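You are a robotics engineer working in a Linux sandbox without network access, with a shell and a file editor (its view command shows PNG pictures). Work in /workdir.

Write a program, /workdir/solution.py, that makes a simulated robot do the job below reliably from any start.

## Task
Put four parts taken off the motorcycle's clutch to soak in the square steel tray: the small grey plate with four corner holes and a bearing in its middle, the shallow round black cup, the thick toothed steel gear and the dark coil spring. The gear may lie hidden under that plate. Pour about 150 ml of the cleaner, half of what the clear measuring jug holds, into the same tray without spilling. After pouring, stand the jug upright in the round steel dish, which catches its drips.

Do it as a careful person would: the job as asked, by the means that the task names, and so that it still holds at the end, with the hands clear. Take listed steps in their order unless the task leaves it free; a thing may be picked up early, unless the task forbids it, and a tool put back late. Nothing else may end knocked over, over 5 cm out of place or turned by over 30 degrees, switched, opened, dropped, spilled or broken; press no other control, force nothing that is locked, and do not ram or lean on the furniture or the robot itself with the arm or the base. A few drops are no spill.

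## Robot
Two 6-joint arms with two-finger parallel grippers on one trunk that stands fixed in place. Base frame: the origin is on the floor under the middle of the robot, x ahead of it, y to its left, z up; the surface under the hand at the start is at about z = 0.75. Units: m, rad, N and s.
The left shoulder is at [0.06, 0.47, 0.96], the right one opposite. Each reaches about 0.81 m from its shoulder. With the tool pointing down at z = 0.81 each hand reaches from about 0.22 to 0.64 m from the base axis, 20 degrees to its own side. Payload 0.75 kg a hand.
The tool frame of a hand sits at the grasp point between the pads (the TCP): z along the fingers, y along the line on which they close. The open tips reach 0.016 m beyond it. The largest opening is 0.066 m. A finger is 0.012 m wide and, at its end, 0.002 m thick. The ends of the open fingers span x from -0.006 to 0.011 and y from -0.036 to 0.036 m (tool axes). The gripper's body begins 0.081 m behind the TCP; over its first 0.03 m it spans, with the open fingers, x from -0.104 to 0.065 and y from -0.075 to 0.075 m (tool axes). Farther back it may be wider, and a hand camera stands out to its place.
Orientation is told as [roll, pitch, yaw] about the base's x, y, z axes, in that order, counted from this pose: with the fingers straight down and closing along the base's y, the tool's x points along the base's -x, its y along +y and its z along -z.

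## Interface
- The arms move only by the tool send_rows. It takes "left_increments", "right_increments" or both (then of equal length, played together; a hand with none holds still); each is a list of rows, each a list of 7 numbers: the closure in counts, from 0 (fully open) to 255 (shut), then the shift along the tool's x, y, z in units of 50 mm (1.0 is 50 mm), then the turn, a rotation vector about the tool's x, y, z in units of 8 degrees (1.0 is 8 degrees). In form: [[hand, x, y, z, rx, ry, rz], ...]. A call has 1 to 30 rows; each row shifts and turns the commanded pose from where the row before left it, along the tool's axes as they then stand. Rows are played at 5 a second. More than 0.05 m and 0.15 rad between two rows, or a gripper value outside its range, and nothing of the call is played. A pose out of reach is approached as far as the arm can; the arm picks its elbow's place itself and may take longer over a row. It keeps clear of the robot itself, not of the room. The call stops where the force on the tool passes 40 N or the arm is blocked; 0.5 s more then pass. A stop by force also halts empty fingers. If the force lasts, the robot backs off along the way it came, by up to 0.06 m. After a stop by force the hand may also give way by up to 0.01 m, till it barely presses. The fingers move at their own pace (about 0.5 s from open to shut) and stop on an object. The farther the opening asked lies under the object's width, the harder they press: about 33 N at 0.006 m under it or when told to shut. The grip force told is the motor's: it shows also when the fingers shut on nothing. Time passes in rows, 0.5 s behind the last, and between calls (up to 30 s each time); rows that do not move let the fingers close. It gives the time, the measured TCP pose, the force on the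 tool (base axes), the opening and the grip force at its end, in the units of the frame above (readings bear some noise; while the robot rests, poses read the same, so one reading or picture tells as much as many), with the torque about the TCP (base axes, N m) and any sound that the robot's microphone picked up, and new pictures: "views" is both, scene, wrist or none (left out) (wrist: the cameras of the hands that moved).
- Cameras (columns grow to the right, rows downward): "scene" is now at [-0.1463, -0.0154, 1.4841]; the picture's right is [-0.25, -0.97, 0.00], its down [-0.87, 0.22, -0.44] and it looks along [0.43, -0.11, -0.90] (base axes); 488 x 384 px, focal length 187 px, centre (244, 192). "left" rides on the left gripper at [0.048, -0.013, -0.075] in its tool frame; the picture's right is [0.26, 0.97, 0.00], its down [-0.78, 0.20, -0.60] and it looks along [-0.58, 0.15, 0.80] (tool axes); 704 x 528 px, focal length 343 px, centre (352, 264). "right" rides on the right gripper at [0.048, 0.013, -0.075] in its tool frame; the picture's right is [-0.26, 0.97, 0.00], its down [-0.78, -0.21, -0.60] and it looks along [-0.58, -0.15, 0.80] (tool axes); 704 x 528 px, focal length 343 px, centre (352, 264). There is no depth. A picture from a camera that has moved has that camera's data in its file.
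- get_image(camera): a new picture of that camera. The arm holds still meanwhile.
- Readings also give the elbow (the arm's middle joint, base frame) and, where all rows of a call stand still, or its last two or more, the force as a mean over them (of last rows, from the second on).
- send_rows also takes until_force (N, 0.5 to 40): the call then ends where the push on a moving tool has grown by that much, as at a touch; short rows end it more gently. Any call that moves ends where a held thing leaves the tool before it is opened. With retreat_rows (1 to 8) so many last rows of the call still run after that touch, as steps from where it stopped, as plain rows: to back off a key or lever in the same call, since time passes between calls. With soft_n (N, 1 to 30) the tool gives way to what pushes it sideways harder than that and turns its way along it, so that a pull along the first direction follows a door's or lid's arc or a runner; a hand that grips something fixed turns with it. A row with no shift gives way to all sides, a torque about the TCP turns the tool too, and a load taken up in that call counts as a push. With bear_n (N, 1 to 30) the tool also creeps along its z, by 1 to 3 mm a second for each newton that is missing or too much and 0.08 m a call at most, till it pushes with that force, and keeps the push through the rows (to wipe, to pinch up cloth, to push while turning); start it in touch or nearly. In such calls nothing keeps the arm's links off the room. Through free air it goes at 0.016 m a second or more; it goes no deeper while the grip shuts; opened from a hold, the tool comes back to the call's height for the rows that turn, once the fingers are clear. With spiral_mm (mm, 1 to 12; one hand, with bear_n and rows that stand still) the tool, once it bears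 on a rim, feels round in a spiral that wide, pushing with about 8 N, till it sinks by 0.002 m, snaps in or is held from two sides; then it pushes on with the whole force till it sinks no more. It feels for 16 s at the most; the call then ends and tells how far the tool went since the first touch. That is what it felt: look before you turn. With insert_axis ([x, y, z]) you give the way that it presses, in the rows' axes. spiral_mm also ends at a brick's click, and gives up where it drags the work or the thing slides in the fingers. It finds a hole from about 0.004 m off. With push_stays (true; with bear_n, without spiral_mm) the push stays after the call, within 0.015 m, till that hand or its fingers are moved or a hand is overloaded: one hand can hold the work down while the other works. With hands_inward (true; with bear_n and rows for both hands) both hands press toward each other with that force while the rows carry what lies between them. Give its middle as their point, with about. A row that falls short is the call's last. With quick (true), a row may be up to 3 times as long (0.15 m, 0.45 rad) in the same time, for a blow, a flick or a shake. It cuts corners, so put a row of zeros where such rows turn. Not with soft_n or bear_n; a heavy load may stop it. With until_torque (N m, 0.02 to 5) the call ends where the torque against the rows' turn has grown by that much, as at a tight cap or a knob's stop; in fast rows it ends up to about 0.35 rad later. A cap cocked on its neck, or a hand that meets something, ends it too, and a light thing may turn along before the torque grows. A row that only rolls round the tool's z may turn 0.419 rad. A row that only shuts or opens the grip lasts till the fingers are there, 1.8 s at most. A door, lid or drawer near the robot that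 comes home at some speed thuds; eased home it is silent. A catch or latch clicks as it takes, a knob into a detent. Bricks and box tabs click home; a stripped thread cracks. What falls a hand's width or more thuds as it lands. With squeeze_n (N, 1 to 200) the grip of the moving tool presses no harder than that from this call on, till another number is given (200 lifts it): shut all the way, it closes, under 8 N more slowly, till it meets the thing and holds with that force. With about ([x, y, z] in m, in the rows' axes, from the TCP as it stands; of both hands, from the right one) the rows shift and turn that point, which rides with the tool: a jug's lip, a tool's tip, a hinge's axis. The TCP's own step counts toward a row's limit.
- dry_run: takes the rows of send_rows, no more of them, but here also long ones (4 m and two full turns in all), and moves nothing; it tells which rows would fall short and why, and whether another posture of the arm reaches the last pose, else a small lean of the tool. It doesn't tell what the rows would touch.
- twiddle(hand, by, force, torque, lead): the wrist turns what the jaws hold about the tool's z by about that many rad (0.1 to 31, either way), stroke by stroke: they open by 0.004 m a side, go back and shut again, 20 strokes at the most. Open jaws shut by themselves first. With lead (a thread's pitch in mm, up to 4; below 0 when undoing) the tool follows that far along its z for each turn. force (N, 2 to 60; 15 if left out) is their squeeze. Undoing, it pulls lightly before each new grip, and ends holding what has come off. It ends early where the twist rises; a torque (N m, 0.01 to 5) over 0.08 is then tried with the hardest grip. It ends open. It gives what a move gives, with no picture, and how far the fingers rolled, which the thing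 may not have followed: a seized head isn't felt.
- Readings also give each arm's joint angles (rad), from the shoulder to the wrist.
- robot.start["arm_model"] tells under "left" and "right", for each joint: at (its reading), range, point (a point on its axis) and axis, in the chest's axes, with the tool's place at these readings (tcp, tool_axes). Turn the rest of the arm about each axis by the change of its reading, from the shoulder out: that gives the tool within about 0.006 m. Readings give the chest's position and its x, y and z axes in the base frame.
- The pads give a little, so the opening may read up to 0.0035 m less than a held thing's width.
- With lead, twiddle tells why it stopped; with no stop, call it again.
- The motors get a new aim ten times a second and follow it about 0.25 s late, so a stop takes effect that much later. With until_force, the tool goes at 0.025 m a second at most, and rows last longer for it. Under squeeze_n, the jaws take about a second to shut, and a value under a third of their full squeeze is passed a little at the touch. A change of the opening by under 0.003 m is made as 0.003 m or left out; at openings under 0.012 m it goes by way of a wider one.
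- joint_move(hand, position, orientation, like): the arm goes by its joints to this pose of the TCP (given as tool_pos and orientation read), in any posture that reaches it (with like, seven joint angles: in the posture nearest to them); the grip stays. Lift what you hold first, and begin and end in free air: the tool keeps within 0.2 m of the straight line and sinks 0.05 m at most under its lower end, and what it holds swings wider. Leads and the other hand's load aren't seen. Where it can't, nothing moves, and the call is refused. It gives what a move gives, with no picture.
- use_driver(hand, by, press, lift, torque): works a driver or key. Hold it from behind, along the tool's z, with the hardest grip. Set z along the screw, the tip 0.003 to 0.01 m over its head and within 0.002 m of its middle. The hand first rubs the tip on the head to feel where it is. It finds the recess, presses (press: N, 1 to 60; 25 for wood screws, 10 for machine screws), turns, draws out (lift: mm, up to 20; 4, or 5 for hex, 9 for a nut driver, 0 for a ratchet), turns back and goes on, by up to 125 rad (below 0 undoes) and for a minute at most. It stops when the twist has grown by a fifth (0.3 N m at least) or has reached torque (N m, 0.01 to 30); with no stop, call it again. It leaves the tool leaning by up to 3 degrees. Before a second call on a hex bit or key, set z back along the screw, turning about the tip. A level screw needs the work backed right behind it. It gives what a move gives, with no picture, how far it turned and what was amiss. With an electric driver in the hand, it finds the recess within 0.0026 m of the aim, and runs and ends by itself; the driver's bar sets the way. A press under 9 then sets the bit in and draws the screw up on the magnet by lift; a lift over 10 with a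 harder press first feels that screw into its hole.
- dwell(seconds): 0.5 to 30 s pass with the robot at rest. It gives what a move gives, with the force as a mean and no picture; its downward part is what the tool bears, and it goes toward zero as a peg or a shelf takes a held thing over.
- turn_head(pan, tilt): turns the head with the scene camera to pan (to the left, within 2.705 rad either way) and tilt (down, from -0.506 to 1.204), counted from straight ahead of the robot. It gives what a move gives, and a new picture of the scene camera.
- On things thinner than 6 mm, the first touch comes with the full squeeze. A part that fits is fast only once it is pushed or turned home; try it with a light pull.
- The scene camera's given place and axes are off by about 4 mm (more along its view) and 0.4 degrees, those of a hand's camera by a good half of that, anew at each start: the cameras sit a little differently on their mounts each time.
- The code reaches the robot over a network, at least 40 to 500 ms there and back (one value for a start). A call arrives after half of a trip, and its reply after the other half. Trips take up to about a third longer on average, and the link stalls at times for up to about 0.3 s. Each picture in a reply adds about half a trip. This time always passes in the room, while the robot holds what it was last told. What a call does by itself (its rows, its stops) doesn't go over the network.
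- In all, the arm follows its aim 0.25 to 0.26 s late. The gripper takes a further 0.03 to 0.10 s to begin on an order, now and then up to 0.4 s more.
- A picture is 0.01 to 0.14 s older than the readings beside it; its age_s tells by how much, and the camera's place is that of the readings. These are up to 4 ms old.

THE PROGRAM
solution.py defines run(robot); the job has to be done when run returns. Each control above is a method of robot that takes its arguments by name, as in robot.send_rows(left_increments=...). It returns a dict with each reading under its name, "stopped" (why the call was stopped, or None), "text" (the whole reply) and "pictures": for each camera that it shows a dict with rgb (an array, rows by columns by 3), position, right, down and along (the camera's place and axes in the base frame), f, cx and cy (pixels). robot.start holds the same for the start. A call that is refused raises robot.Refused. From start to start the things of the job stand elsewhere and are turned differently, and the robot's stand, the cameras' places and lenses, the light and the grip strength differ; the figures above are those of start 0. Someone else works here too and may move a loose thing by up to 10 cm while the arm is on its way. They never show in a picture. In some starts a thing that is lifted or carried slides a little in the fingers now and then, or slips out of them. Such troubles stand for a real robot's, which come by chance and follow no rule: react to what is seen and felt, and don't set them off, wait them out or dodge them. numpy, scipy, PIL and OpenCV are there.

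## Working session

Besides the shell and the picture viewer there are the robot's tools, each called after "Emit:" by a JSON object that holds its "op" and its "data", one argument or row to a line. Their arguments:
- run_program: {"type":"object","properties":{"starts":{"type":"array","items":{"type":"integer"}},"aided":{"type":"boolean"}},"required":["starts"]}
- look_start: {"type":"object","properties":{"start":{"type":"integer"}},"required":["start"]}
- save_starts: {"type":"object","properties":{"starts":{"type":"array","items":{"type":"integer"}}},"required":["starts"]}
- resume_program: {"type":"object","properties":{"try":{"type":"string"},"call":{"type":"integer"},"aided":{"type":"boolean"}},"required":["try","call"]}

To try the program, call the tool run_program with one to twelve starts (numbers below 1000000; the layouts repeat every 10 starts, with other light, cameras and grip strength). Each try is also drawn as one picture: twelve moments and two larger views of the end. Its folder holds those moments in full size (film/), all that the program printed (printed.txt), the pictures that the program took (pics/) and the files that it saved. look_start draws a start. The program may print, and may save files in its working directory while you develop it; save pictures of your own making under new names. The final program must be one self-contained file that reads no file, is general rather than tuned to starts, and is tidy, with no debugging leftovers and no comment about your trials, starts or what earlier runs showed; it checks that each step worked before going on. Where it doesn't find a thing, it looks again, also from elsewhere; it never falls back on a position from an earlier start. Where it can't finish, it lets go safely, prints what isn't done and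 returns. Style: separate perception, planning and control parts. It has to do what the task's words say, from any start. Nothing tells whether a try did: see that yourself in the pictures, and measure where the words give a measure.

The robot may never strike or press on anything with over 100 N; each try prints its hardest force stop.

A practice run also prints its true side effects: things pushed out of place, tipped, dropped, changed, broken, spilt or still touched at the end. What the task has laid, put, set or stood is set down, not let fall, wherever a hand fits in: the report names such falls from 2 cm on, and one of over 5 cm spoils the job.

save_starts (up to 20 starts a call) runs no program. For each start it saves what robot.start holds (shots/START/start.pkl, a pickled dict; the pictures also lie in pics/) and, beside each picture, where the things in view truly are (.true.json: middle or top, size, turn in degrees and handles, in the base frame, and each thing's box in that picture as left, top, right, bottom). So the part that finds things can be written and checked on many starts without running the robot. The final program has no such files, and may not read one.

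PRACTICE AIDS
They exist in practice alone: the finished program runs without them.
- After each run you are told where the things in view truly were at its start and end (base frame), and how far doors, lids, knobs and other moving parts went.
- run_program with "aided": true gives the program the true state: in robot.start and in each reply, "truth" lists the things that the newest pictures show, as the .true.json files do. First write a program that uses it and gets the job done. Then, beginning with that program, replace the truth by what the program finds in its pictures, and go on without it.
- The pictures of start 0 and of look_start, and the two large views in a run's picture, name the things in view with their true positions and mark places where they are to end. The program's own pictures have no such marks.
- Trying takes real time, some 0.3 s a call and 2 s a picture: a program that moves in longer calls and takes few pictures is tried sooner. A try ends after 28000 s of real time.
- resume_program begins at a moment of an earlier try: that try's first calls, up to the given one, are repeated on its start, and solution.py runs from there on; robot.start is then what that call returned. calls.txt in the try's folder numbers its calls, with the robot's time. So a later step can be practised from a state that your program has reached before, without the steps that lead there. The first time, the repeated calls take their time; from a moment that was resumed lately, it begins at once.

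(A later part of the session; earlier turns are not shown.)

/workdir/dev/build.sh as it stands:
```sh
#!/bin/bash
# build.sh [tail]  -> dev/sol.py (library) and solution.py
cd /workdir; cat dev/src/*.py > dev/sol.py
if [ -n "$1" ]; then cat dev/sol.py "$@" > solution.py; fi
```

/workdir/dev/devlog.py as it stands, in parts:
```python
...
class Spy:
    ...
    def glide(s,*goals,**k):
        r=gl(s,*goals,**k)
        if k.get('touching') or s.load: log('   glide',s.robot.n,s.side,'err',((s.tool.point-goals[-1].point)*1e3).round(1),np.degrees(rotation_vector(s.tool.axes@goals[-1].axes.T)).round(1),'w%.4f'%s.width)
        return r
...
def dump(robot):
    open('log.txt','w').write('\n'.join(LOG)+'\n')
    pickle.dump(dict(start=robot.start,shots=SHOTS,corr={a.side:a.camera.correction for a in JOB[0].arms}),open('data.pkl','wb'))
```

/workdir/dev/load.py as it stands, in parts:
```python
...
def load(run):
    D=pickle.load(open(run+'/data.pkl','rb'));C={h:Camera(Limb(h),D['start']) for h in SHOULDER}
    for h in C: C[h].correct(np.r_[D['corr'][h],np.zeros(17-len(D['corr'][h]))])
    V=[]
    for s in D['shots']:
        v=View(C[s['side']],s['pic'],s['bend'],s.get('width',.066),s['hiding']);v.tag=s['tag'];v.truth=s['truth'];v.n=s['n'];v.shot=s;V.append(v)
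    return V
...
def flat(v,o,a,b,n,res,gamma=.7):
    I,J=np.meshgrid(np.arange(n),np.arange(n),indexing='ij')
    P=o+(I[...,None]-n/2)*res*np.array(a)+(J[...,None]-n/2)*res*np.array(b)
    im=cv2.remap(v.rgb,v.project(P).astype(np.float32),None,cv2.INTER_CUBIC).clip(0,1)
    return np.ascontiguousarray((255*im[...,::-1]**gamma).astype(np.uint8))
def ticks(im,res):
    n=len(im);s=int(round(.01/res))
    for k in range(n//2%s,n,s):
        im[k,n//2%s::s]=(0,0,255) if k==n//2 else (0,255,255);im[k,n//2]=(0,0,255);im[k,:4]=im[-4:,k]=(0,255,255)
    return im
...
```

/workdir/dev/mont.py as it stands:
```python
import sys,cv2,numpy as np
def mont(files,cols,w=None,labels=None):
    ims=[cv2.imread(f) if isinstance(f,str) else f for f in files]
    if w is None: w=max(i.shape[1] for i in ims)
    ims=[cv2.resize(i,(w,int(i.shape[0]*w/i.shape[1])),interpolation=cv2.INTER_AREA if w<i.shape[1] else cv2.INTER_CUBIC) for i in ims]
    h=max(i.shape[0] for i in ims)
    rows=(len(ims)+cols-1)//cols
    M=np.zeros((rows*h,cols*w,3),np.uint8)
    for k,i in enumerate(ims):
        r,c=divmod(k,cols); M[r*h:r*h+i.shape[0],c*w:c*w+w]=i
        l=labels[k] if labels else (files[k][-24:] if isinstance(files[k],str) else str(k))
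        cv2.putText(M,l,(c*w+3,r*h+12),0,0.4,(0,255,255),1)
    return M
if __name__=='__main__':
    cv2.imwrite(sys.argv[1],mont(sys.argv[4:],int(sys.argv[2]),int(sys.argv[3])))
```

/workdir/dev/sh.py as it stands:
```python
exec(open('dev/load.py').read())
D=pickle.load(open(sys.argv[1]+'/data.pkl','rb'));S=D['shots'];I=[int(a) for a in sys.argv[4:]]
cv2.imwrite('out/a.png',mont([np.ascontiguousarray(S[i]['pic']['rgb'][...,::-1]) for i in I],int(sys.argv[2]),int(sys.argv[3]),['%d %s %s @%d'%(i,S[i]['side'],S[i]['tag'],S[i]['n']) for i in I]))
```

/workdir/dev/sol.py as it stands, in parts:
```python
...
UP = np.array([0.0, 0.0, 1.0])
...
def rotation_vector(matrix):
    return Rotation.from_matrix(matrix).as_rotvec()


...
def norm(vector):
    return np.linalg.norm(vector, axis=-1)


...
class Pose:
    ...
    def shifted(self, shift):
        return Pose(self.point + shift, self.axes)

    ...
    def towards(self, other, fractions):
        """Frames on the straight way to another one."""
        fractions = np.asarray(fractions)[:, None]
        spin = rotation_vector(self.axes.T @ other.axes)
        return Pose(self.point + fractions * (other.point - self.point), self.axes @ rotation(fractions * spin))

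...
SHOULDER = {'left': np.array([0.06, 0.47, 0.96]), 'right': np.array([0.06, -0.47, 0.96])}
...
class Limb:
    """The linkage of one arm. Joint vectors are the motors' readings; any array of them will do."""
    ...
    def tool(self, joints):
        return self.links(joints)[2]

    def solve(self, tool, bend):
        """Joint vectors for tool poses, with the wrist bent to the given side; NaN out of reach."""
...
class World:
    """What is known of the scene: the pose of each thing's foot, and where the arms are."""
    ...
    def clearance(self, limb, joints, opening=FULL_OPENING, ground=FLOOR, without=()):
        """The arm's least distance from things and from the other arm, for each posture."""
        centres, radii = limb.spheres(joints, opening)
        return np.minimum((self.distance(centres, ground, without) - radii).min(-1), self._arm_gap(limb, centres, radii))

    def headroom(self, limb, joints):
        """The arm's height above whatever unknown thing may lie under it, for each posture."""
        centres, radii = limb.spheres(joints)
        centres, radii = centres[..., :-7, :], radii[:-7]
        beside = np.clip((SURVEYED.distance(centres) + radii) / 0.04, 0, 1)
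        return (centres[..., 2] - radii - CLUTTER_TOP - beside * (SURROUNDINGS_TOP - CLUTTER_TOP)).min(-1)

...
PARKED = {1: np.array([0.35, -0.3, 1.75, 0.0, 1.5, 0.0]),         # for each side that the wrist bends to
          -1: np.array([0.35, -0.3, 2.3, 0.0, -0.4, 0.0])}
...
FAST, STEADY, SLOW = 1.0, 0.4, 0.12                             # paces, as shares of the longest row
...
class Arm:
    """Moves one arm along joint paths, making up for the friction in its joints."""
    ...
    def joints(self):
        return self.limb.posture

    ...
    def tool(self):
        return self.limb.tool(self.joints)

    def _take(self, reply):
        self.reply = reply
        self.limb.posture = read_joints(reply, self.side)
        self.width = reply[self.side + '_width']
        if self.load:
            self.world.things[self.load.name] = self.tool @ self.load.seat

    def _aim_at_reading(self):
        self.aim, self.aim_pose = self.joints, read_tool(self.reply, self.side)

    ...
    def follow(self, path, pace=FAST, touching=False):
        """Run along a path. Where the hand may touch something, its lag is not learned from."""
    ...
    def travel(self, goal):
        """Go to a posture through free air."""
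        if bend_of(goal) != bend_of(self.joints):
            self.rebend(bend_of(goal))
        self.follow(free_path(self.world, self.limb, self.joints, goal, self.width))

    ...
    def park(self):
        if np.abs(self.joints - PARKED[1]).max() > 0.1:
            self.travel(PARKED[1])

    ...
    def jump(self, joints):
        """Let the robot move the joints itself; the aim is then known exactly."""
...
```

```bash
cd /workdir; sed -i '/FREE worn/d' runs/014*/log.txt; echo S2; dev/lg 014_start2 'soak cup' 'shut|seat cup|FREE oil|STOP|SOUND|^> .*(soak|lift|carry|set_down)' 18; echo S3; dev/lg 014_start3 '^> .* pour' 'shut|seat|tipped|contents|FREE|STOP|SOUND' 22
```

```text
S2
> 72 187s soak cup
   shut 92 left w0.0543 F 33.2
> 92 222s lift left 0.804
   ~seat cup 93 [36.  5. 57.] t 0 w0.0000
   STOP 93 stopped in row 11 (left hand): the held thing left the tool; the commanded pose is now the measured one
> 94 229s soak cup
   shut 120 left w0.0548 F 33.2
> 120 272s lift left 0.804
   ~seat cup 121 [12.  2.  8.] t 0 w0.0548
> 122 276s carry left Plan(0.99 )
> 126 294s set_down left [0.3612 0.2652 0.7762] y-175 t153.6
> 136 312s soak gear
   shut 153 left w0.0572 F 33.3
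> 153 345s lift left 0.804
> 155 349s carry left Plan(0.99 )
> 159 370s set_down left [0.2851 0.2775 0.7816] y-170 t162.8
> 171 390s soak spring
   shut 189 left w0.0167 F 33.0
S3
   194 jug_contents V52+5 [ 0.3861 -0.0818  0.7493] y90 t0.0 = 303.678  
   shut 206 right w0.0061 F 32.3
   ~seat jug 207 [22. 77.  1.] t 5 w0.0058
   214 jug_contents V58+3 [ 0.3876 -0.086   0.8112] y90 t3.9 = 308.668  
   222 jug_contents V61+3 [0.3654 0.0901 0.8075] y112 t2.1 = 301.684  
   ~seat jug 226 [25. 77.  3.] t 51 w0.0061
   tipped [0.4056 0.0158 0.8646] y112 t64.2 true 64 [0.389, 0.067, 0.911] [0.799, 1.023]
   ~seat jug 230 [22. 75.  1.] t 1 w0.0058
   236 jug_contents V65+3 [0.3734 0.0956 0.8169] y114 t0.7 = 200.753  
   ~seat jug 240 [26. 78.  3.] t 57 w0.0058
   tipped [0.4125 0.0169 0.8671] y114 t67.5 true 67 [0.389, 0.073, 0.907] [0.795, 1.019]
   ~seat jug 244 [21. 75.  2.] t 1 w0.0058
   250 jug_contents V69+3 [0.3734 0.1003 0.8211] y114 t0.6 = 146.355  
   258 jug_contents V72+3 [ 0.5402 -0.1655  0.8195] y82 t1.5 = 140.688  
```

```bash
cd /workdir; echo S5; dev/lg 014_start5 '^> .* pour' 'shut|seat|tipped|contents|FREE|STOP|SOUND|^> .*(take|turn|carry|pour)|handy|refit_jug' 48
```

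```text
S5
> 173 430s pour 
   197 jug_contents V52+5 [0.292  0.022  0.7502] y-36 t0.0 = 296.706  
   198 handy_heading  = 2.094  
> 198 487s turn_jug 2.094
> 198 487s take left Plan(0.95 [0.325 0.068 0.881] h-126 l0.07)
   ~FREE measuring jug @212-213 [0.281, 0.028, 0.822] -> [0.286, 0.022, 0.823] y 152.0 t 1 [[0.32, 0.05, 0.88], [0.34, -0.37, 1.11]]
   shut 213 left w0.0033 F 32.3
   ~seat jug 214 [-6. 56. 62.] t 2 w0.0033
> 215 523s carry left Plan(0.95 )
   ~seat jug 217 [-9. 56. 62.] t 1 w0.0033
   233 jug_contents V58+5 [0.2895 0.0293 0.7503] y128 t0.0 = 291.735  
> 234 575s take right Plan(0.41 [ 0.356 -0.041  0.842] h38 l1.27)
   shut 247 right w0.0059 F 32.3
   ~seat jug 248 [27. 78. -2.] t 5 w0.0059
   255 refit_jug V64+3 [0.2889 0.0271 0.8111] y128 t0.9 = [0.2939 0.0246 0.8078] y127 t4.2 f0.30  
   255 jug_contents V64+3 [0.2939 0.0246 0.8078] y127 t4.2 = 302.681  
> 256 624s carry right Plan(0.33 [0.451 0.108 0.908] h43 l1.25)
   263 refit_jug V67+3 [0.3817 0.1722 0.8102] y130 t1.2 = [0.3829 0.1698 0.8061] y130 t2.1 f0.28  
   263 jug_contents V67+3 [0.3829 0.1698 0.8061] y130 t2.1 = 294.716  
   STOP 267 stopped in row 14 (right hand): the force on the tool passed its limit at 40 N (the readings are from after the stop); the commanded pose 
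> 267 650s pour 
   273 refit_jug V71+3 [0.3927 0.1525 0.7934] y131 t12.4 = [0.3855 0.1541 0.7958] y129 t10.0 f0.26  
   273 jug_contents V71+3 [0.3855 0.1541 0.7958] y129 t10.0 = 315.667  
> 274 663s carry right Plan(0.30 [0.453 0.112 0.914] h43 l1.28)
   281 refit_jug V74+3 [0.3823 0.176  0.8312] y130 t0.8 = [0.3846 0.1741 0.8308] y131 t2.6 f0.28  
   281 jug_contents V74+3 [0.3846 0.1741 0.8308] y131 t2.6 = 312.665  
   tipped [0.4414 0.1118 0.8672] y130 t64.6 true 64 [0.407, 0.154, 0.912] [0.802, 1.022]
   295 refit_jug V78+3 [0.3828 0.1778 0.8193] y131 t0.2 = [0.3849 0.1779 0.8144] y130 t0.2 f0.26  
   295 jug_contents V78+3 [0.3849 0.1779 0.8144] y130 t0.2 = 194.978  
   tipped [0.4384 0.1078 0.8655] y130 t67.7 true 67 [0.399, 0.156, 0.908] [0.798, 1.017]
   310 refit_jug V82+3 [0.381  0.176  0.8171] y130 t0.1 = [0.3878 0.1595 0.8205] y133 t6.2 f0.22  
   310 jug_contents V82+3 [0.3878 0.1595 0.8205] y133 t6.2 = None  
> 311 773s pour 
   317 refit_jug V85+3 [0.3878 0.1595 0.8205] y133 t6.2 = [0.3813 0.1731 0.8125] y135 t1.6 f0.24  
   317 jug_contents V85+3 [0.3813 0.1731 0.8125] y135 t1.6 = 142.576  
> 318 786s carry right Plan(0.60 [0.443 0.105 0.919] h38 l1.31)
   325 refit_jug V88+3 [0.3798 0.1754 0.822 ] y131 t0.9 = [0.3789 0.1787 0.831 ] y131 t2.0 f0.31  
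   325 jug_contents V88+3 [0.3789 0.1787 0.831 ] y131 t2.0 = 147.300  
> 326 800s carry right Plan(0.93 [ 0.425 -0.33   0.905] h-42 l1.28)
   ~seat jug 328 [26. 76.  0.] t 2 w0.0059
   334 refit_jug V91+3 [ 0.4849 -0.2515  0.8165] y50 t1.4 = [ 0.4844 -0.257   0.8144] y48 t1.9 f0.32  
   334 jug_contents V91+3 [ 0.4844 -0.257   0.8144] y48 t1.9 = 143.520  
> 346 865s carry right Plan(1.00 [ 0.428 -0.323  0.908] h-41 l1.29)
   353 refit_jug V99+3 [ 0.4853 -0.252   0.8153] y49 t0.7 = [ 0.4849 -0.2491  0.8166] y49 t0.7 f0.35  
   353 jug_contents V99+3 [ 0.4849 -0.2491  0.8166] y49 t0.7 = 148.246  
> 365 917s carry right Plan(1.00 [ 0.428 -0.327  0.906] h-41 l1.28)
   372 refit_jug V107+3 [ 0.486  -0.2476  0.8129] y51 t0.4 = [ 0.4851 -0.2519  0.8155] y50 t1.9 f0.31  
   372 jug_contents V107+3 [ 0.4851 -0.2519  0.8155] y50 t1.9 = 124.695  
```

```bash
cd /workdir; dev/lg 014_start2 '^> .* pour' 'shut|FREE|STOP|^> .*(take|turn|carry|tip)|handy|glide' 22; cat > dev/v3.py <<'E'
exec(open('dev/load.py').read())
for run in ('runs/014_start2','runs/014_start5'):
    D=pickle.load(open(run+'/data.pkl','rb'))
    S=D['shots']
    for i,s in enumerate(S):
        if s['tag']=='gauge:' and S[i-1]['tag']!='gauge:' or s['tag']=='gauge:' and S[i-1]['n']<s['n']-2: 
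            q=s['postures']['right'];print(run[-1],i,s['n'],q.round(2),Limb('right').tool(q).point.round(3),s['truth']['measuring jug']['tilt'])
E
python3 dev/v3.py | head -14
```

```text
   234 handy_heading  = 2.094  
> 234 521s turn_jug 2.094
> 234 521s take right Plan(0.94 [ 0.354 -0.028  0.881] h-170 l0.07)
   glide 245 right err [-0.3 -0.1  0.8] [ 0.2 -0.2  0.2] w0.0321
   ~FREE measuring jug @245-246 [0.288, -0.021, 0.822] -> [0.287, -0.026, 0.823] y 106.0 t 0 [[0.35, 0.36, 1.11], [0.35, -0.03, 0.88]]
   shut 246 right w0.0035 F 33.1
   glide 247 right err [ 1.5 -0.1 -4.9] [-0.6  0.1  0.2] w0.0035
> 248 550s carry right Plan(0.94 )
   glide 252 right err [-1.8 -0.3  1.3] [ 0.3  0.1 -0.3] w0.0035
   glide 257 right err [-0.3  0.3  0.7] [ 0.1  0.  -0.1] w0.0035
   glide 259 right err [0.5 2.6 7.1] [ 1.3 -0.6 -0.1] w0.0316
> 272 608s take right Plan(0.46 [ 0.358 -0.107  0.841] h35 l1.27)
   glide 286 right err [-0.2  0.4 -0.2] [-0.2  0.   0.2] w0.0365
   shut 287 right w0.0057 F 32.7
   glide 288 right err [-1.2 -3.  -8. ] [-2.1 -0.2  0.2] w0.0057
> 296 651s carry right Plan(0.27 [0.452 0.108 0.91 ] h43 l1.24)
> 306 676s tip right 1.139 0.913
   glide 307 right err [ 3.2 -1.6 -0.1] [ 1.5  0.8 -0.8] w0.0054
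   glide 308 right err [-0.5 -1.1 -2.4] [0.5 1.3 0. ] w0.0054
   STOP 310 stopped in row 7 (right hand): the force on the tool passed its limit at 40 N (the readings are from after the stop); the commanded pose i
> 317 711s carry right Plan(0.51 [0.448 0.105 0.911] h40 l1.25)
   STOP 318 stopped in row 7 (right hand): the force on the tool passed its limit at 40 N (the readings are from after the stop); the commanded pose i
2 71 291 [ 1.06  0.3   2.34  0.59 -0.8  -0.31] [ 0.355 -0.108  0.901] 5
2 74 299 [ 1.07  0.82  1.3   1.05 -0.33 -0.85] [0.445 0.112 0.898] 2
2 78 312 [ 1.21  0.88  1.03  1.49 -0.7  -2.29] [0.425 0.142 0.964] 60
2 81 320 [ 1.21  0.89  1.03  1.5  -0.68 -2.22] [0.425 0.142 0.958] 55
2 84 328 [ 1.22  0.88  1.07  1.48 -0.69 -2.18] [0.419 0.14  0.947] 55
2 87 336 [ 1.23  0.85  1.13  1.43 -0.71 -2.1 ] [0.411 0.133 0.947] 54
2 107 405 [ 1.12  0.31  2.32  0.78 -0.84 -0.39] [ 0.351 -0.106  0.902] 6
2 110 413 [ 0.19  0.41  2.09 -0.59 -0.6   0.43] [ 0.568 -0.31   0.898] 1
5 64 251 [ 1.11  0.42  2.12 -2.5   0.78  2.76] [ 0.367 -0.041  0.913] 4
5 67 259 [ 1.05  0.83  1.28 -2.16  0.39  2.33] [0.467 0.104 0.907] 2
5 71 269 [ 1.07  0.83  1.25 -1.91  0.44  1.92] [0.466 0.101 0.908] 11
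5 74 277 [ 1.04  0.81  1.27 -2.24  0.41  2.36] [0.468 0.108 0.933] 3
5 78 291 [ 1.04  0.84  1.26 -2.28  0.4   2.46] [0.47  0.11  0.917] 1
5 82 306 [ 1.05  0.82  1.28 -2.27  0.41  2.45] [0.466 0.108 0.92 ] 1
```

```bash
cd /workdir; python3 dev/sh.py runs/014_start2 3 430 78 79 80 81 82 83; sed -n 307,312p runs/014_start2/calls.txt | tr '\n' ';'; grep -n -A12 'tip right 1.139' runs/014_start2/log.txt | grep -E 'seat|tipped|STOP' | cut -c1-130
```

```text
307 682.1 s send_rows;308 688.6 s send_rows;309 694.2 s dwell;310 696.3 s send_rows;311 699.6 s send_rows;312 699.7 s get_image;173-   ~seat jug 307 [22. 85. -6.] t 50 w0.0054
176-   tipped [0.4424 0.1096 0.8631] y133 t63.9 true 63 [0.395, 0.156, 0.909] [0.798, 1.019]
177-   STOP 310 stopped in row 7 (right hand): the force on the tool passed its limit at 40 N (the readings are from after the sto
183-   STOP 318 stopped in row 7 (right hand): the force on the tool passed its limit at 40 N (the readings are from after the sto
```

View /workdir/out/a.png

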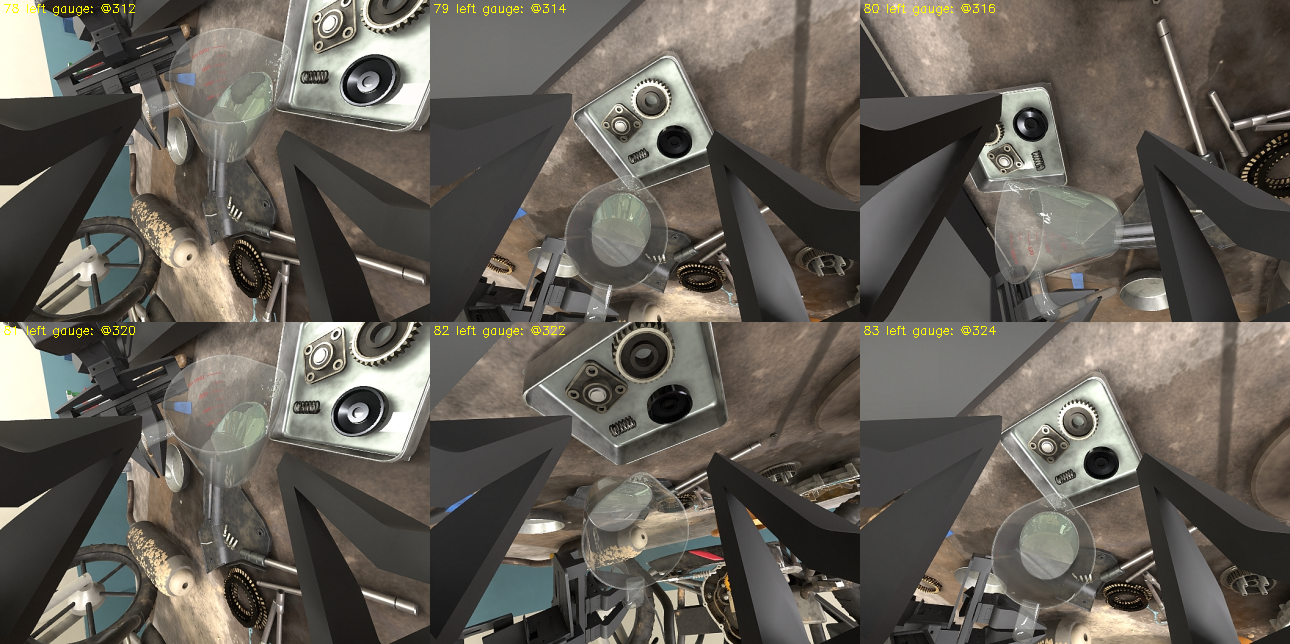

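```bash
cd /workdir; cat > dev/x4.py <<'E'


import pickle
def run(robot):
    world=World();arms=[Arm(robot,s,world) for s in SHOULDER];rec=[]
    for a in arms: a.jump(PARKED[1])
    rng=np.random.default_rng(1)
    for a in arms[::-1]:
        k=0
        while k<14:
            q=rng.uniform([.2,0,.8,-2.4,.3,-2.4],[1.3,.9,2.2,2.4,1.6,2.4])
            if world.headroom(a.limb,q)<.13 or world.clearance(a.limb,q)<.1 or a.limb.tool(q).point[0]>.62: continue
            k+=1
            try:
                a.travel(q)
                for j in range(3):
                    w=rng.choice([-1,1],6);a.follow(a.joints+w*.05,SLOW*2)
                    r=a.reply;rec.append((a.side,a.joints,a.aim,w,r[a.side+'_wrist_force'],r[a.side+'_moment']))
            except Stopped as e: print('stop',a.joints.round(2))
        a.park()
    pickle.dump(rec,open('rec.pkl','wb'))
E
dev/build.sh dev/x4.py
```

```text
(no output)
```

Emit:
{"op": "run_program", "data": {
  "starts": [2,3]
}}

```text
start 2: the simulator could not run this start; take another

start 3: the simulator could not run this start; take another
```

```bash
cd /workdir; ls runs | tail -3; ls runs/015* 2>/dev/null | head; cat runs/015*/printed.txt 2>/dev/null | head -5; python3 -c "import ast;ast.parse(open('solution.py').read())"; free -m | head -2
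```

```text
014_start5
015_start2
015_start3
runs/015_start2:
pics
printed.txt
solution.py

runs/015_start3:
pics
printed.txt
solution.py
               total        used        free      shared  buff/cache   available
Mem:            3984         330        3720          13         114        3654
```

```bash
cd /workdir; cat > dev/x4.py <<'E'


import pickle
def postures(world,limb,rng):
    q=rng.uniform([.2,0,.8,-2.4,.3,-2.4],[1.3,.9,2.2,2.4,1.6,2.4],(3000,6))
    return q[(world.headroom(limb,q)>.11)&(world.clearance(limb,q)>.07)&(limb.tool(q).point[:,0]<.62)][:12]
def run(robot):
    world=World();arms=[Arm(robot,s,world) for s in SHOULDER];rec=[]
    for a in arms: a.jump(PARKED[1])
    rng=np.random.default_rng(1)
    for a in arms[::-1]:
        for q in postures(world,a.limb,rng):
            try:
                a.travel(q)
                for j in range(3):
                    w=rng.choice([-1,1],6);a.follow(a.joints+w*.05,SLOW*2)
                    r=a.reply;rec.append((a.side,a.joints,a.aim,w,r[a.side+'_wrist_force'],r[a.side+'_moment']))
            except Stopped as e: print('stop',a.joints.round(2))
        a.park()
    pickle.dump(rec,open('rec.pkl','wb'))
E
dev/build.sh dev/x4.py; timeout 60 python3 - <<'E'
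exec(open('solution.py').read())
w=World()
for l in w.limbs.values(): l.posture=PARKED[1]
l=w.limbs['right'];q=np.random.default_rng(0).uniform([.2,0,.8,-2.4,.3,-2.4],[1.3,.9,2.2,2.4,1.6,2.4],(3000,6))
print('largest clearance',w.clearance(l,q).max(),len(postures(w,l,np.random.default_rng(1))))
E
grep -n 'while' dev/src/*.py
```

```text
largest clearance 0.08499999999999999 12
dev/src/40_world.py:180:    while len(chosen) < count and np.isfinite(merit.max()):
```

Emit:
{"op": "run_program", "data": {
  "starts": [22,23],
  "aided": true
}}

```text
start 22: the program ran to its end; ended at 354 s after 111 calls; force stops 0; side effects: none; picture: runs/016_start22/film.png
truly, at the start (base frame, m): clutch lifter plate middle [0.582, 0.066, 0.774], turned -112.0 degrees; steel soaking tray middle [0.312, 0.25, 0.77], turned -4.0 degrees; oil spinner cup middle [0.535, 0.044, 0.76], turned -90.0 degrees; primary drive gear middle [0.589, 0.079, 0.76], turned -90.0 degrees; used clutch spring middle [0.522, 0.2, 0.759], turned -90.0 degrees; measuring jug middle [0.288, -0.021, 0.822], turned 101.0 degrees; steel bolt dish middle [0.513, -0.224, 0.766], turned 91.0 degrees; blue plastic scraper middle [0.324, -0.244, 0.761], turned 85.0 degrees; wire brush middle [0.215, -0.27, 0.77], turned 88.0 degrees; black side panel middle [0.603, 0.051, 0.762], turned -90.0 degrees; clutch flange bolt middle [0.617, 0.034, 0.757], turned 75.0 degrees; small washer middle [0.633, -0.225, 0.751], turned -90.0 degrees; clutch flange bolt middle [0.633, 0.045, 0.757], turned 64.0 degrees; clutch flange bolt middle [0.636, 0.057, 0.757], turned 61.0 degrees; clutch flange bolt middle [0.636, 0.071, 0.758], turned 56.0 degrees; socket extension bar middle [0.594,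 0.253, 0.763], turned -90.0 degrees
truly, at the end (base frame, m): clutch lifter plate middle [0.582, 0.066, 0.774], turned -112.0 degrees; steel soaking tray middle [0.312, 0.25, 0.77], turned -4.0 degrees; oil spinner cup middle [0.535, 0.044, 0.76], turned -90.0 degrees; primary drive gear middle [0.589, 0.079, 0.76], turned -90.0 degrees; used clutch spring middle [0.522, 0.2, 0.759], turned -90.0 degrees; measuring jug middle [0.288, -0.021, 0.822], turned 101.0 degrees; steel bolt dish middle [0.513, -0.224, 0.766], turned 91.0 degrees; blue plastic scraper middle [0.324, -0.244, 0.761], turned 85.0 degrees; low round stool middle [0.515, 0.553, 0.833], turned -90.0 degrees; wire brush middle [0.215, -0.27, 0.77], turned 88.0 degrees; new friction plate middle [0.465, -0.498, 0.76], turned -57.0 degrees; new friction plate middle [0.465, -0.497, 0.757], turned -68.0 degrees; new friction plate middle [0.465, -0.496, 0.754], turned -79.0 degrees; new friction plate middle [0.465, -0.495, 0.751], turned -90.0 degrees; oily grey rag middle [0.24, -0.55, 0.758], its own corners [[0.301, -0.473, 0.751], [0.336, -0.562, 0.751], [0.211, -0.656, 0.751], [0.151, -0.539, 0.749]], 72% lying open; socket extension bar middle [0.594, 0.253, 0.763], turned -90.0 degrees

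start 23: the program ran to its end; ended at 336 s after 111 calls; force stops 0; side effects: none; picture: runs/016_start23/film.png
truly, at the start (base frame, m): clutch lifter plate middle [0.632, 0.066, 0.774], turned -112.0 degrees; steel soaking tray middle [0.34, 0.181, 0.77], turned -103.0 degrees; oil spinner cup middle [0.585, 0.044, 0.76], turned -90.0 degrees; primary drive gear middle [0.639, 0.079, 0.76], turned -90.0 degrees; used clutch spring middle [0.572, 0.2, 0.759], turned -90.0 degrees; measuring jug middle [0.389, -0.1, 0.822], turned -90.0 degrees; steel bolt dish middle [0.54, -0.17, 0.766], turned -90.0 degrees; wire brush middle [0.265, -0.27, 0.77], turned 88.0 degrees; blue plastic scraper middle [0.374, -0.244, 0.761], turned 85.0 degrees
truly, at the end (base frame, m): clutch lifter plate middle [0.632, 0.066, 0.774], turned -112.0 degrees; steel soaking tray middle [0.34, 0.181, 0.77], turned -103.0 degrees; oil spinner cup middle [0.585, 0.044, 0.76], turned -90.0 degrees; primary drive gear middle [0.639, 0.079, 0.76], turned -90.0 degrees; used clutch spring middle [0.572, 0.2, 0.759], turned -90.0 degrees; measuring jug middle [0.403, -0.12, 0.822], turned -128.0 degrees; steel bolt dish middle [0.54, -0.17, 0.766], turned -90.0 degrees; blue plastic scraper middle [0.374, -0.244, 0.761], turned 85.0 degrees; wire brush middle [0.265, -0.27, 0.77], turned 88.0 degrees; low round stool middle [0.566, 0.553, 0.833], turned -90.0 degrees; oily grey rag middle [0.29, -0.55, 0.758], its own corners [[0.351, -0.473, 0.751], [0.385, -0.562, 0.751], [0.261, -0.656, 0.751], [0.201, -0.539, 0.749]], 72% lying open; new friction plate middle [0.515, -0.498, 0.76], turned -57.0 degrees; new friction plate middle [0.515, -0.497, 0.757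], turned -68.0 degrees; new friction plate middle [0.515, -0.496, 0.754], turned -79.0 degrees; new friction plate middle [0.515, -0.495, 0.751], turned -90.0 degrees; small nut middle [0.604, 0.393, 0.752], turned -80.0 degrees
```

```bash
cd /workdir; cat > dev/v4.py <<'E'
exec(open('dev/load.py').read())
def jac(l,q):
    t=l.tool(q);d=l.tool(q+1e-5*np.eye(6))
    return np.c_[(d.point-t.point),rotation_vector(d.axes@t.axes.T)].T/1e-5
for run in ('runs/016_start22','runs/016_start23'):
    R=pickle.load(open(run+'/rec.pkl','rb'))
    for side in SHOULDER:
        l=Limb(side);r=[x for x in R if x[0]==side]
        tau=np.array([jac(l,x[1]).T@np.r_[x[4],x[5]] for x in r]);W=np.array([x[3] for x in r]);F=norm(np.array([x[4] for x in r]))
        co=np.array([np.linalg.lstsq(np.c_[W[:,j],np.ones(len(r))],tau[:,j],rcond=None)[0] for j in range(6)])
        res=tau-W*co[:,0]-co[:,1]
        pred=np.array([norm(np.linalg.solve(jac(l,x[1]).T,x[3]*co[:,0]+co[:,1])[:3]) for x in r])
        print(run[-2:],side,'fric',co[:,0].round(2),'bias',co[:,1].round(2),'res',res.std(0).round(2),'F',np.percentile(F,[50,90,100]).round(0),'pred',np.percentile(pred,[50,90,100]).round(0))
E
timeout 100 python3 dev/v4.py
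```

```text
22 left fric [-0.21 -1.97 -2.2  -0.21 -0.14 -0.03] bias [-0.48  0.59  0.17 -0.01 -0.47  0.  ] res [1.61 1.28 1.25 0.74 2.11 0.05] F [12. 18. 23.] pred [15. 20. 32.]
22 right fric [-0.14 -2.75 -1.94  0.07 -0.34 -0.02] bias [ 0.18  0.4  -0.05 -0.12 -0.74  0.02] res [1.7  1.52 1.51 0.68 2.02 0.06] F [14. 23. 28.] pred [17. 26. 29.]
23 left fric [ 0.05 -1.93 -2.04 -0.2  -0.29 -0.03] bias [-0.62  0.77  0.3   0.08 -0.48  0.01] res [1.69 1.28 1.6  0.68 2.22 0.05] F [13. 19. 26.] pred [15. 19. 31.]
23 right fric [-0.17 -2.87 -2.02  0.05 -0.38 -0.02] bias [ 0.1   0.49  0.07 -0.12 -0.78  0.01] res [1.76 1.53 1.48 0.72 2.12 0.05] F [15. 22. 29.] pred [18. 26. 32.]
```

```bash
cd /workdir; cat > dev/v4.py <<'E'
exec(open('dev/load.py').read())
def jac(l,q):
    t=l.tool(q);d=l.tool(q+1e-5*np.eye(6))
    return np.c_[(d.point-t.point),rotation_vector(d.axes@t.axes.T)].T/1e-5
R=pickle.load(open('runs/016_start22/rec.pkl','rb'))
def dls(J,lam,w):
    A=J.T*np.r_[1,1,1,w,w,w];return np.linalg.solve(A.T@A+lam**2*np.eye(6),A.T)[:3]
H={'full':lambda J:np.linalg.inv(J.T)[:3],'pos':lambda J:np.linalg.pinv(J[:3].T)}
for lam in (.02,.05,.1): H['dls%g'%lam]=lambda J,lam=lam:dls(J,lam,1)
for side in SHOULDER:
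    l=Limb(side);r=[x for x in R if x[0]==side];F=np.concatenate([x[4] for x in r])
    for k,h in H.items():
        A=np.concatenate([np.c_[h(jac(l,x[1]))*x[3],h(jac(l,x[1]))] for x in r]);c=np.linalg.lstsq(A,F,rcond=None)[0]
        A2=np.concatenate([h(jac(l,x[1]))*(x[2]-x[1]) for x in r]);c2=np.linalg.lstsq(A2,F,rcond=None)[0]
        print(side,k,c.round(2),'res %.1f of %.1f'%((F-A@c).std(),F.std()),'| kp',c2.round(0),'%.1f'%(F-A2@c2).std())
print(np.abs([x[5] for x in R]).max(0))
E
timeout 100 python3 dev/v4.py
```

```text
left full [-0.37 -2.45 -1.45 -0.1  -0.37  0.09  0.13  0.59  0.17 -0.43 -0.14 -0.36] res 1.3 of 7.6 | kp [  42. -105. -116. -148.   42.  162.] 4.1
left pos [-0.38 -3.02 -2.83 -0.67  0.34  0.   -0.42  0.39  0.64  0.75 -0.72  0.  ] res 3.5 of 7.6 | kp [-123. -145. -147. -145.   90.    0.] 4.8
left dls0.02 [-0.37 -2.5  -1.49 -0.12 -0.38  0.08  0.12  0.59  0.17 -0.4  -0.14 -0.35] res 1.3 of 7.6 | kp [  42. -108. -118. -150.   42.  162.] 4.1
left dls0.05 [-0.38 -2.71 -1.71 -0.18 -0.4   0.05  0.11  0.57  0.15 -0.27 -0.14 -0.28] res 1.4 of 7.6 | kp [  47. -120. -131. -159.   44.  162.] 4.1
left dls0.1 [-0.42 -3.23 -2.37 -0.2  -0.46  0.01  0.04  0.55  0.08  0.03 -0.16 -0.08] res 1.9 of 7.6 | kp [  63. -146. -168. -192.   49.  175.] 4.2
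right full [-0.21 -2.33 -1.62 -0.12 -0.21 -0.1   0.02  0.72  0.08 -0.07 -0.14 -0.04] res 1.3 of 8.6 | kp [-103.  -87. -158.  -35.   55.   56.] 3.8
right pos [-0.09 -2.82 -2.44  0.6   0.19 -0.   -0.01  0.01  0.49 -0.32 -1.57  0.  ] res 3.4 of 8.6 | kp [  62. -107. -215.   43.  -85.    0.] 4.6
right dls0.02 [-0.22 -2.39 -1.68 -0.1  -0.24 -0.09  0.    0.72  0.09  0.03 -0.1  -0.01] res 1.2 of 8.6 | kp [ -99.  -88. -165.  -36.   50.   52.] 3.7
right dls0.05 [-0.27 -2.65 -1.94 -0.02 -0.34 -0.06 -0.08  0.73  0.15  0.45  0.07  0.13] res 1.3 of 8.6 | kp [ -81.  -96. -198.  -41.   23.   33.] 3.7
right dls0.1 [-0.31 -3.21 -2.75  0.21 -0.53 -0.02 -0.21  0.74  0.13  1.22  0.31  0.36] res 2.1 of 8.6 | kp [ -39. -116. -283.  -63.  -53.   -6.] 3.9
[0.43 0.37 0.47]
```

```bash
cd /workdir; cat > dev/v5.py <<'E'
exec(open('dev/load.py').read())
def jac(l,q):
    t=l.tool(q);d=l.tool(q+1e-5*np.eye(6))
    return np.c_[(d.point-t.point),rotation_vector(d.axes@t.axes.T)].T/1e-5
f=np.array([.3,2.4,1.55,.11,.3,.05]);b=np.array([0,.65,.1,0,-.14,0])
SG=np.array(list(itertools.product((1,-1),repeat=6)))
def worst(l,q,load=0):
    G=np.linalg.inv(jac(l,q).T)[:3];F=(b-SG*f)@G.T+[0,0,-load];k=np.argmax(norm(F));return norm(F).max().round(0),SG[k],(np.abs(G*f).sum(0)).round(0)
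if __name__=='__main__':
  l=Limb('right')
  for q in ([1.21,.88,1.03,1.49,-.7,-2.29],[1.23,.85,1.13,1.43,-.71,-2.1],[1.07,.83,1.25,-1.91,.44,1.92],[1.07,.82,1.3,1.05,-.33,-.85]): print(q,worst(l,np.array(q),4))
  for run in ('014_start1','014_start3'):
    S=pickle.load(open('runs/'+run+'/data.pkl','rb'))['shots']
    w=[(worst(Limb(h),s['postures'][h])[0],s['i'] if 'i' in s else i,h,s['postures'][h].round(2),s['tag']) for i,s in enumerate(S) for h in SHOULDER]
    w.sort(key=lambda x:-x[0]);print(run);[print('  ',x) for x in w[:5]]
E
timeout 100 python3 dev/v5.py
```

```text
[1.21, 0.88, 1.03, 1.49, -0.7, -2.29] (np.float64(26.0), array([ 1, -1,  1, -1, -1,  1]), array([ 1., 16., 17.,  1.,  1.,  1.]))
[1.23, 0.85, 1.13, 1.43, -0.71, -2.1] (np.float64(24.0), array([ 1, -1,  1, -1, -1,  1]), array([ 1., 15., 15.,  1.,  1.,  0.]))
[1.07, 0.83, 1.25, -1.91, 0.44, 1.92] (np.float64(23.0), array([ 1, -1,  1, -1,  1,  1]), array([ 1., 15., 14.,  1.,  1.,  1.]))
[1.07, 0.82, 1.3, 1.05, -0.33, -0.85] (np.float64(22.0), array([-1, -1,  1, -1, -1,  1]), array([ 1., 15., 13.,  2.,  1.,  1.]))
014_start1
   (np.float64(56.0), 32, 'left', array([ 0.71,  1.01,  0.56, -0.41,  1.34, -1.31]), 'locate:gear')
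   (np.float64(48.0), 42, 'right', array([ 1.05,  0.84,  0.62, -0.47,  1.65, -1.18]), 'watch:tray')
   (np.float64(45.0), 10, 'right', array([ 1.24,  0.8 ,  0.65, -0.27,  1.89, -0.45]), 'overview:')
   (np.float64(44.0), 3, 'left', array([ 1.24,  0.8 ,  0.66, -0.25,  1.89, -0.45]), 'overview:')
   (np.float64(44.0), 74, 'left', array([ 0.61,  0.89,  0.66,  1.06,  1.04, -0.04]), 'gauge:')
014_start3
   (np.float64(62.0), 26, 'right', array([1.38, 0.98, 0.52, 0.02, 1.78, 0.67]), 'watch:tray')
   (np.float64(46.0), 10, 'right', array([ 1.24,  0.8 ,  0.64, -0.26,  1.89, -0.45]), 'overview:')
   (np.float64(45.0), 3, 'left', array([ 1.24,  0.8 ,  0.65, -0.25,  1.89, -0.45]), 'overview:')
   (np.float64(42.0), 16, 'left', array([ 0.74,  0.95,  0.68, -0.2 ,  1.26,  0.23]), 'locate:plate')
   (np.float64(41.0), 40, 'left', array([ 0.48,  0.96,  0.69, -0.01,  1.46, -2.77]), 'locate:spring')
```

```bash
cd /workdir; grep -B8 -m1 'tip right' runs/014_start2/log.txt | grep -E 'refit_jug' | cut -c1-150; grep 'sightings tray' runs/014_start2/log.txt | tail -1 | cut -c1-100; cat > dev/x5.py <<'E'


np.set_printoptions(suppress=True,precision=2,linewidth=200)
class Bare(Arm):
    def __init__(s,robot,side,world):
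        s.robot,s.side,s.world=robot,side,world;s.limb,s.told=world.limbs[side],Limb(side);s.grip,s.load=255,None
        s.extra_lag={1:np.zeros(6),-1:np.zeros(6)};s._take(robot.start);s._aim_at_reading()
def run(robot):
    w=World();a=Bare(robot,'right',w)
    q0=a.joints;q1=np.array([1.21,.88,1.03,1.49,-.7,-2.29])
    a.follow(a.limb.solve(a.tool.shifted(.02*UP),-1),SLOW)
    t0,t1=a.tool,a.limb.tool(q1).shifted(.01*UP)
    out=[]
    def go(f,pace):
        try: a.glide(t0.towards(t1,[f])[0].shifted(.03*np.sin(np.pi*f)*UP),pace=pace);s=''
        except (Stopped,Stuck) as e: s=str(e)[:22]
        r=a.reply;out.append('%.1f %s F%s %.0f M%s lag%s %s'%(f,a.joints,r['right_wrist_force'],norm(np.array(r['right_wrist_force'])),r['right_moment'],((a.aim-a.joints)*1e3).round(),s))
    for f in (.3,.6,.9,.8,.7,.5,.3,0): go(f,SLOW)
    for f in (.5,.9,.5,0): go(f,STEADY)
    print('\n'.join(out))
E
dev/build.sh dev/x5.py
```

```text
   303 refit_jug V74+3 [0.3786 0.1729 0.8113] y130 t0.9 = [0.3775 0.1716 0.8094] y132 t2.5 f0.25  
   369 sightings tray V95+3 = [0.3209 0.2468 0.7502] y86 t0.0 f0.52  
```

Emit:
{"op": "resume_program", "data": {
  "try": "014_start2",
  "call": 306,
  "aided": true
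}}

```text
start 2: the program ran to its end; ended at 722 s after 14 calls; force stops 8, the hardest at 40 N; side effects: oil jug tipped; oil jug is still touched; oil jug does not stay where it was left; picture: runs/017_start2/film.png
truly, at the start (base frame, m): clutch lifter plate middle [0.582, 0.066, 0.774], turned -112.0 degrees; steel soaking tray middle [0.312, 0.25, 0.77], turned -4.0 degrees; oil spinner cup middle [0.535, 0.044, 0.76], turned -90.0 degrees; primary drive gear middle [0.589, 0.079, 0.76], turned -90.0 degrees; used clutch spring middle [0.522, 0.2, 0.759], turned -90.0 degrees; measuring jug middle [0.288, -0.021, 0.822], turned 101.0 degrees; steel bolt dish middle [0.513, -0.224, 0.766], turned 91.0 degrees; wire brush middle [0.215, -0.27, 0.77], turned 88.0 degrees; blue plastic scraper middle [0.324, -0.244, 0.761], turned 85.0 degrees; socket extension bar middle [0.594, 0.252, 0.763], turned -90.0 degrees; small nut middle [0.554, 0.393, 0.752], turned -80.0 degrees; low round stool middle [0.516, 0.553, 0.833], turned -90.0 degrees; steel socket middle [0.631, 0.122, 0.764], turned -163.0 degrees; short steel bar middle [0.656, 0.206, 0.755], turned -90.0 degrees; black side panel middle [0.603, 0.051, 0.762], turned -90.0 degrees; clutch flange bolt middle [0.636, 0.071, 0.758], turned 56.0 degrees
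truly, at the end (base frame, m): clutch lifter plate middle [0.282, 0.215, 0.76], turned 149.0 degrees; steel soaking tray middle [0.312, 0.25, 0.77], turned -4.0 degrees; oil spinner cup middle [0.351, 0.271, 0.761], turned -77.0 degrees; primary drive gear middle [0.274, 0.279, 0.761], turned -55.0 degrees; used clutch spring middle [0.343, 0.205, 0.763], turned -2.0 degrees; measuring jug middle [0.394, 0.153, 0.898], turned -46.0 degrees; steel bolt dish middle [0.513, -0.224, 0.766], turned 91.0 degrees; socket extension bar middle [0.594, 0.252, 0.763], turned -90.0 degrees; black side panel middle [0.603, 0.051, 0.762], turned -90.0 degrees; steel socket middle [0.631, 0.122, 0.764], turned -163.0 degrees; short steel bar middle [0.656, 0.206, 0.755], turned -90.0 degrees; small nut middle [0.554, 0.393, 0.752], turned -80.0 degrees; low round stool middle [0.516, 0.553, 0.833], turned -90.0 degrees; worn friction plate middle [0.739, 0.109, 0.757], turned -56.0 degrees; steel clutch plate middle [0.756, 0.114, 0.771], turned 46.0 degrees; steel clutch plate middle [0.751, 0.11, 0.76], turned -39.0 degrees
0.3 [ 1.08  0.82  1.25  1.36 -0.34 -1.3 ] F[0.5, 1.6, -0.4] 2 M[-0.16, -0.33, -0.35] lag[0. 0. 0. 0. 0. 0.] stopped in row 16 (rig
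0.6 [ 1.16  0.81  1.11  1.66 -0.56 -2.05] F[12.7, 27.1, -24.2] 38 M[-0.07, -0.15, 0.02] lag[  3. -97. -10. -15.  -2.   4.] 
0.9 [ 1.16  0.81  1.11  1.65 -0.56 -2.06] F[-1.8, -3.0, -0.8] 4 M[-0.16, -0.29, -0.03] lag[0. 0. 0. 0. 0. 0.] stopped in row 4 (righ
0.8 [ 1.19  0.82  1.06  1.59 -0.63 -2.19] F[-4.8, -13.2, -0.1] 14 M[-0.05, 0.07, 0.22] lag[  2.   2. -12.  -2.  -3.  -3.] 
0.7 [ 1.18  0.81  1.07  1.59 -0.63 -2.19] F[1.4, 1.3, -1.0] 2 M[-0.02, -0.16, 0.09] lag[0. 0. 0. 0. 0. 0.] stopped in row 16 (rig
0.5 [ 1.18  0.81  1.08  1.58 -0.62 -2.18] F[2.2, 4.6, -0.5] 5 M[0.0, -0.11, -0.02] lag[0. 0. 0. 0. 0. 0.] stopped in row 13 (rig
0.3 [ 1.18  0.81  1.08  1.57 -0.62 -2.17] F[1.9, 5.4, -0.9] 6 M[-0.07, -0.09, -0.06] lag[0. 0. 0. 0. 0. 0.] stopped in row 15 (rig
0.0 [ 1.18  0.81  1.09  1.59 -0.61 -2.17] F[1.9, 6.2, 0.7] 7 M[0.01, 0.03, 0.04] lag[0. 0. 0. 0. 0. 0.] stopped in row 14 (rig
0.5 [ 1.18  0.81  1.1   1.58 -0.6  -2.16] F[-1.0, -5.3, -0.1] 5 M[-0.07, -0.08, 0.34] lag[0. 0. 0. 0. 0. 0.] stopped in row 6 (righ
0.9 [ 1.2   0.84  1.03  1.57 -0.67 -2.28] F[-8.0, -24.5, -1.7] 26 M[-0.01, -0.05, 0.3] lag[  0.   2.  -2. -19.   3.  11.] 
0.5 [ 1.2   0.84  1.04  1.57 -0.66 -2.26] F[-0.4, -4.5, -1.6] 5 M[-0.04, -0.12, 0.32] lag[0. 0. 0. 0. 0. 0.] stopped in row 7 (righ
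0.0 [ 1.2   0.84  1.05  1.57 -0.66 -2.24] F[0.9, 1.1, -0.5] 2 M[-0.04, -0.06, 0.36] lag[0. 0. 0. 0. 0. 0.] stopped in row 7 (righ
```

```bash
cd /workdir; python3 - <<'E'
s=open('dev/x5.py').read();s=s[:s.index('def run')]
open('dev/x6.py','w').write(s+'''def run(robot):
    w=World();a=Bare(robot,'right',w);out=[]
    def note(r):
        t=[t for t in r['truth'] if t['name']=='measuring jug']
        out.append('%.1f w%.4f G%.0f %s'%(r['time_s'],r['right_width'],r['right_grasp_force'],(t[0]['tilt'],t[0]['foot_top_z'][0]) if t else ''))
    a.glide(a.tool.shifted(.065*UP),pace=SLOW*2);note(a.reply)
    for k in range(14): note(robot.send_rows(right_increments=[[255,0,0,0,0,0,0]]))
    for k in range(6):
        a.glide(a.tool.shifted(.012*(-1)**k*UP));note(a.reply)
    print(' | '.join(out))
''')
E
dev/build.sh dev/x6.py
```

```text
(no output)
```

Emit:
{"op": "resume_program", "data": {
  "try": "014_start1",
  "call": 211,
  "aided": true
}}

```text
start 1: the program ran to its end; ended at 571 s after 21 calls; force stops 0; side effects: oil jug is still touched; picture: runs/018_start1/film.png
truly, at the start (base frame, m): clutch lifter plate middle [0.632, 0.116, 0.774], turned -112.0 degrees; steel soaking tray middle [0.365, 0.188, 0.77], turned 167.0 degrees; oil spinner cup middle [0.585, 0.094, 0.76], turned -90.0 degrees; primary drive gear middle [0.639, 0.129, 0.76], turned -90.0 degrees; used clutch spring middle [0.572, 0.25, 0.759], turned -90.0 degrees; measuring jug middle [0.389, -0.05, 0.822], turned -90.0 degrees; steel bolt dish middle [0.548, -0.2, 0.766], turned -83.0 degrees; wire brush middle [0.265, -0.22, 0.77], turned 88.0 degrees; blue plastic scraper middle [0.374, -0.194, 0.761], turned 85.0 degrees; small washer middle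 [0.683, -0.175, 0.751], turned -90.0 degrees; black side panel middle [0.653, 0.101, 0.762], turned -90.0 degrees
truly, at the end (base frame, m): clutch lifter plate middle [0.412, 0.213, 0.76], turned -61.0 degrees; steel soaking tray middle [0.365, 0.188, 0.77], turned 167.0 degrees; oil spinner cup middle [0.335, 0.15, 0.761], turned 158.0 degrees; primary drive gear middle [0.404, 0.15, 0.761], turned -90.0 degrees; used clutch spring middle [0.33, 0.229, 0.763], turned 89.0 degrees; measuring jug middle [0.378, -0.057, 0.853], turned -87.0 degrees; steel bolt dish middle [0.548, -0.2, 0.766], turned -83.0 degrees; blue plastic scraper middle [0.374, -0.194, 0.761], turned 85.0 degrees; wire brush middle [0.265, -0.22, 0.77], turned 88.0 degrees; black side panel middle [0.653, 0.101, 0.762], turned -90.0 degrees; new friction plate middle [0.515, -0.448, 0.76], turned -57.0 degrees; clutch flange bolt middle [0.667, 0.084, 0.758], turned 72.0 degrees; clutch flange bolt middle [0.683, 0.095, 0.757], turned 64.0 degrees; clutch flange bolt middle [0.686, 0.107, 0.757], turned 61.0 degrees; oily grey rag middle [0.29, -0.5, 0.758], its own corners [[0.351, -0.423, 0.751], [0.385, -0.512, 0.751], [0.261, -0.606, 0.751], [0.201, -0.489, 0.749]], 72% lying open; clutch flange bolt middle [0.686, 0.12, 0.757], turned 57.0 degrees
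545.2 w0.0050 G22 (5, 0.789) | 546.4 w0.0050 G22 (5, 0.789) | 547.5 w0.0050 G22 (5, 0.789) | 548.6 w0.0050 G22 (5, 0.79) | 549.7 w0.0050 G22 (5, 0.79) | 550.9 w0.0050 G22 (5, 0.79) | 552.0 w0.0050 G22 (5, 0.79) | 553.2 w0.0050 G22 (5, 0.79) | 554.2 w0.0050 G22 (5, 0.79) | 555.4 w0.0050 G22 (5, 0.791) | 556.5 w0.0050 G22 (5, 0.791) | 557.6 w0.0050 G22 (5, 0.791) | 558.7 w0.0050 G22 (5, 0.791) | 559.8 w0.0050 G22 (5, 0.791) | 561.0 w0.0050 G23 (5, 0.792) | 562.3 w0.0256 G1 (39, 0.724) | 564.1 w0.0048 G22 (14, 0.768) | 565.9 w0.0048 G22 (14, 0.777) | 567.6 w0.0048 G22 (15, 0.759) | 569.4 w0.0048 G22 (15, 0.771) | 571.1 w0.0048 G22 (15, 0.76)
```

```bash
cd /workdir; cat > dev/v6.py <<'E'
exec(open('dev/load.py').read())
V=load('runs/014_start1');o=np.array([.40,.03,.75])
I=[2,9,len(V)-1,len(V)-2];ims=[ticks(flat(V[i],o,(-1,0,0),(0,-1,0),320,.0012),.0012*5) for i in I]
cv2.imwrite('out/a.png',mont(ims,4,320,[str(i) for i in I]))
D=pickle.load(open('runs/014_start1/data.pkl','rb'));print(repr(D['corr']['right'].round(4).tolist()))
E
timeout 100 python3 dev/v6.py
```

```text
[-0.0196, 0.0054, -0.0017, 0.0868, -0.0183, -0.0045, 0.0003, 0.0027, -0.0005, 0.0015, -0.0026, -0.0, 0.0009, -0.0024, -0.0002, 0.0051, -0.0058]
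```

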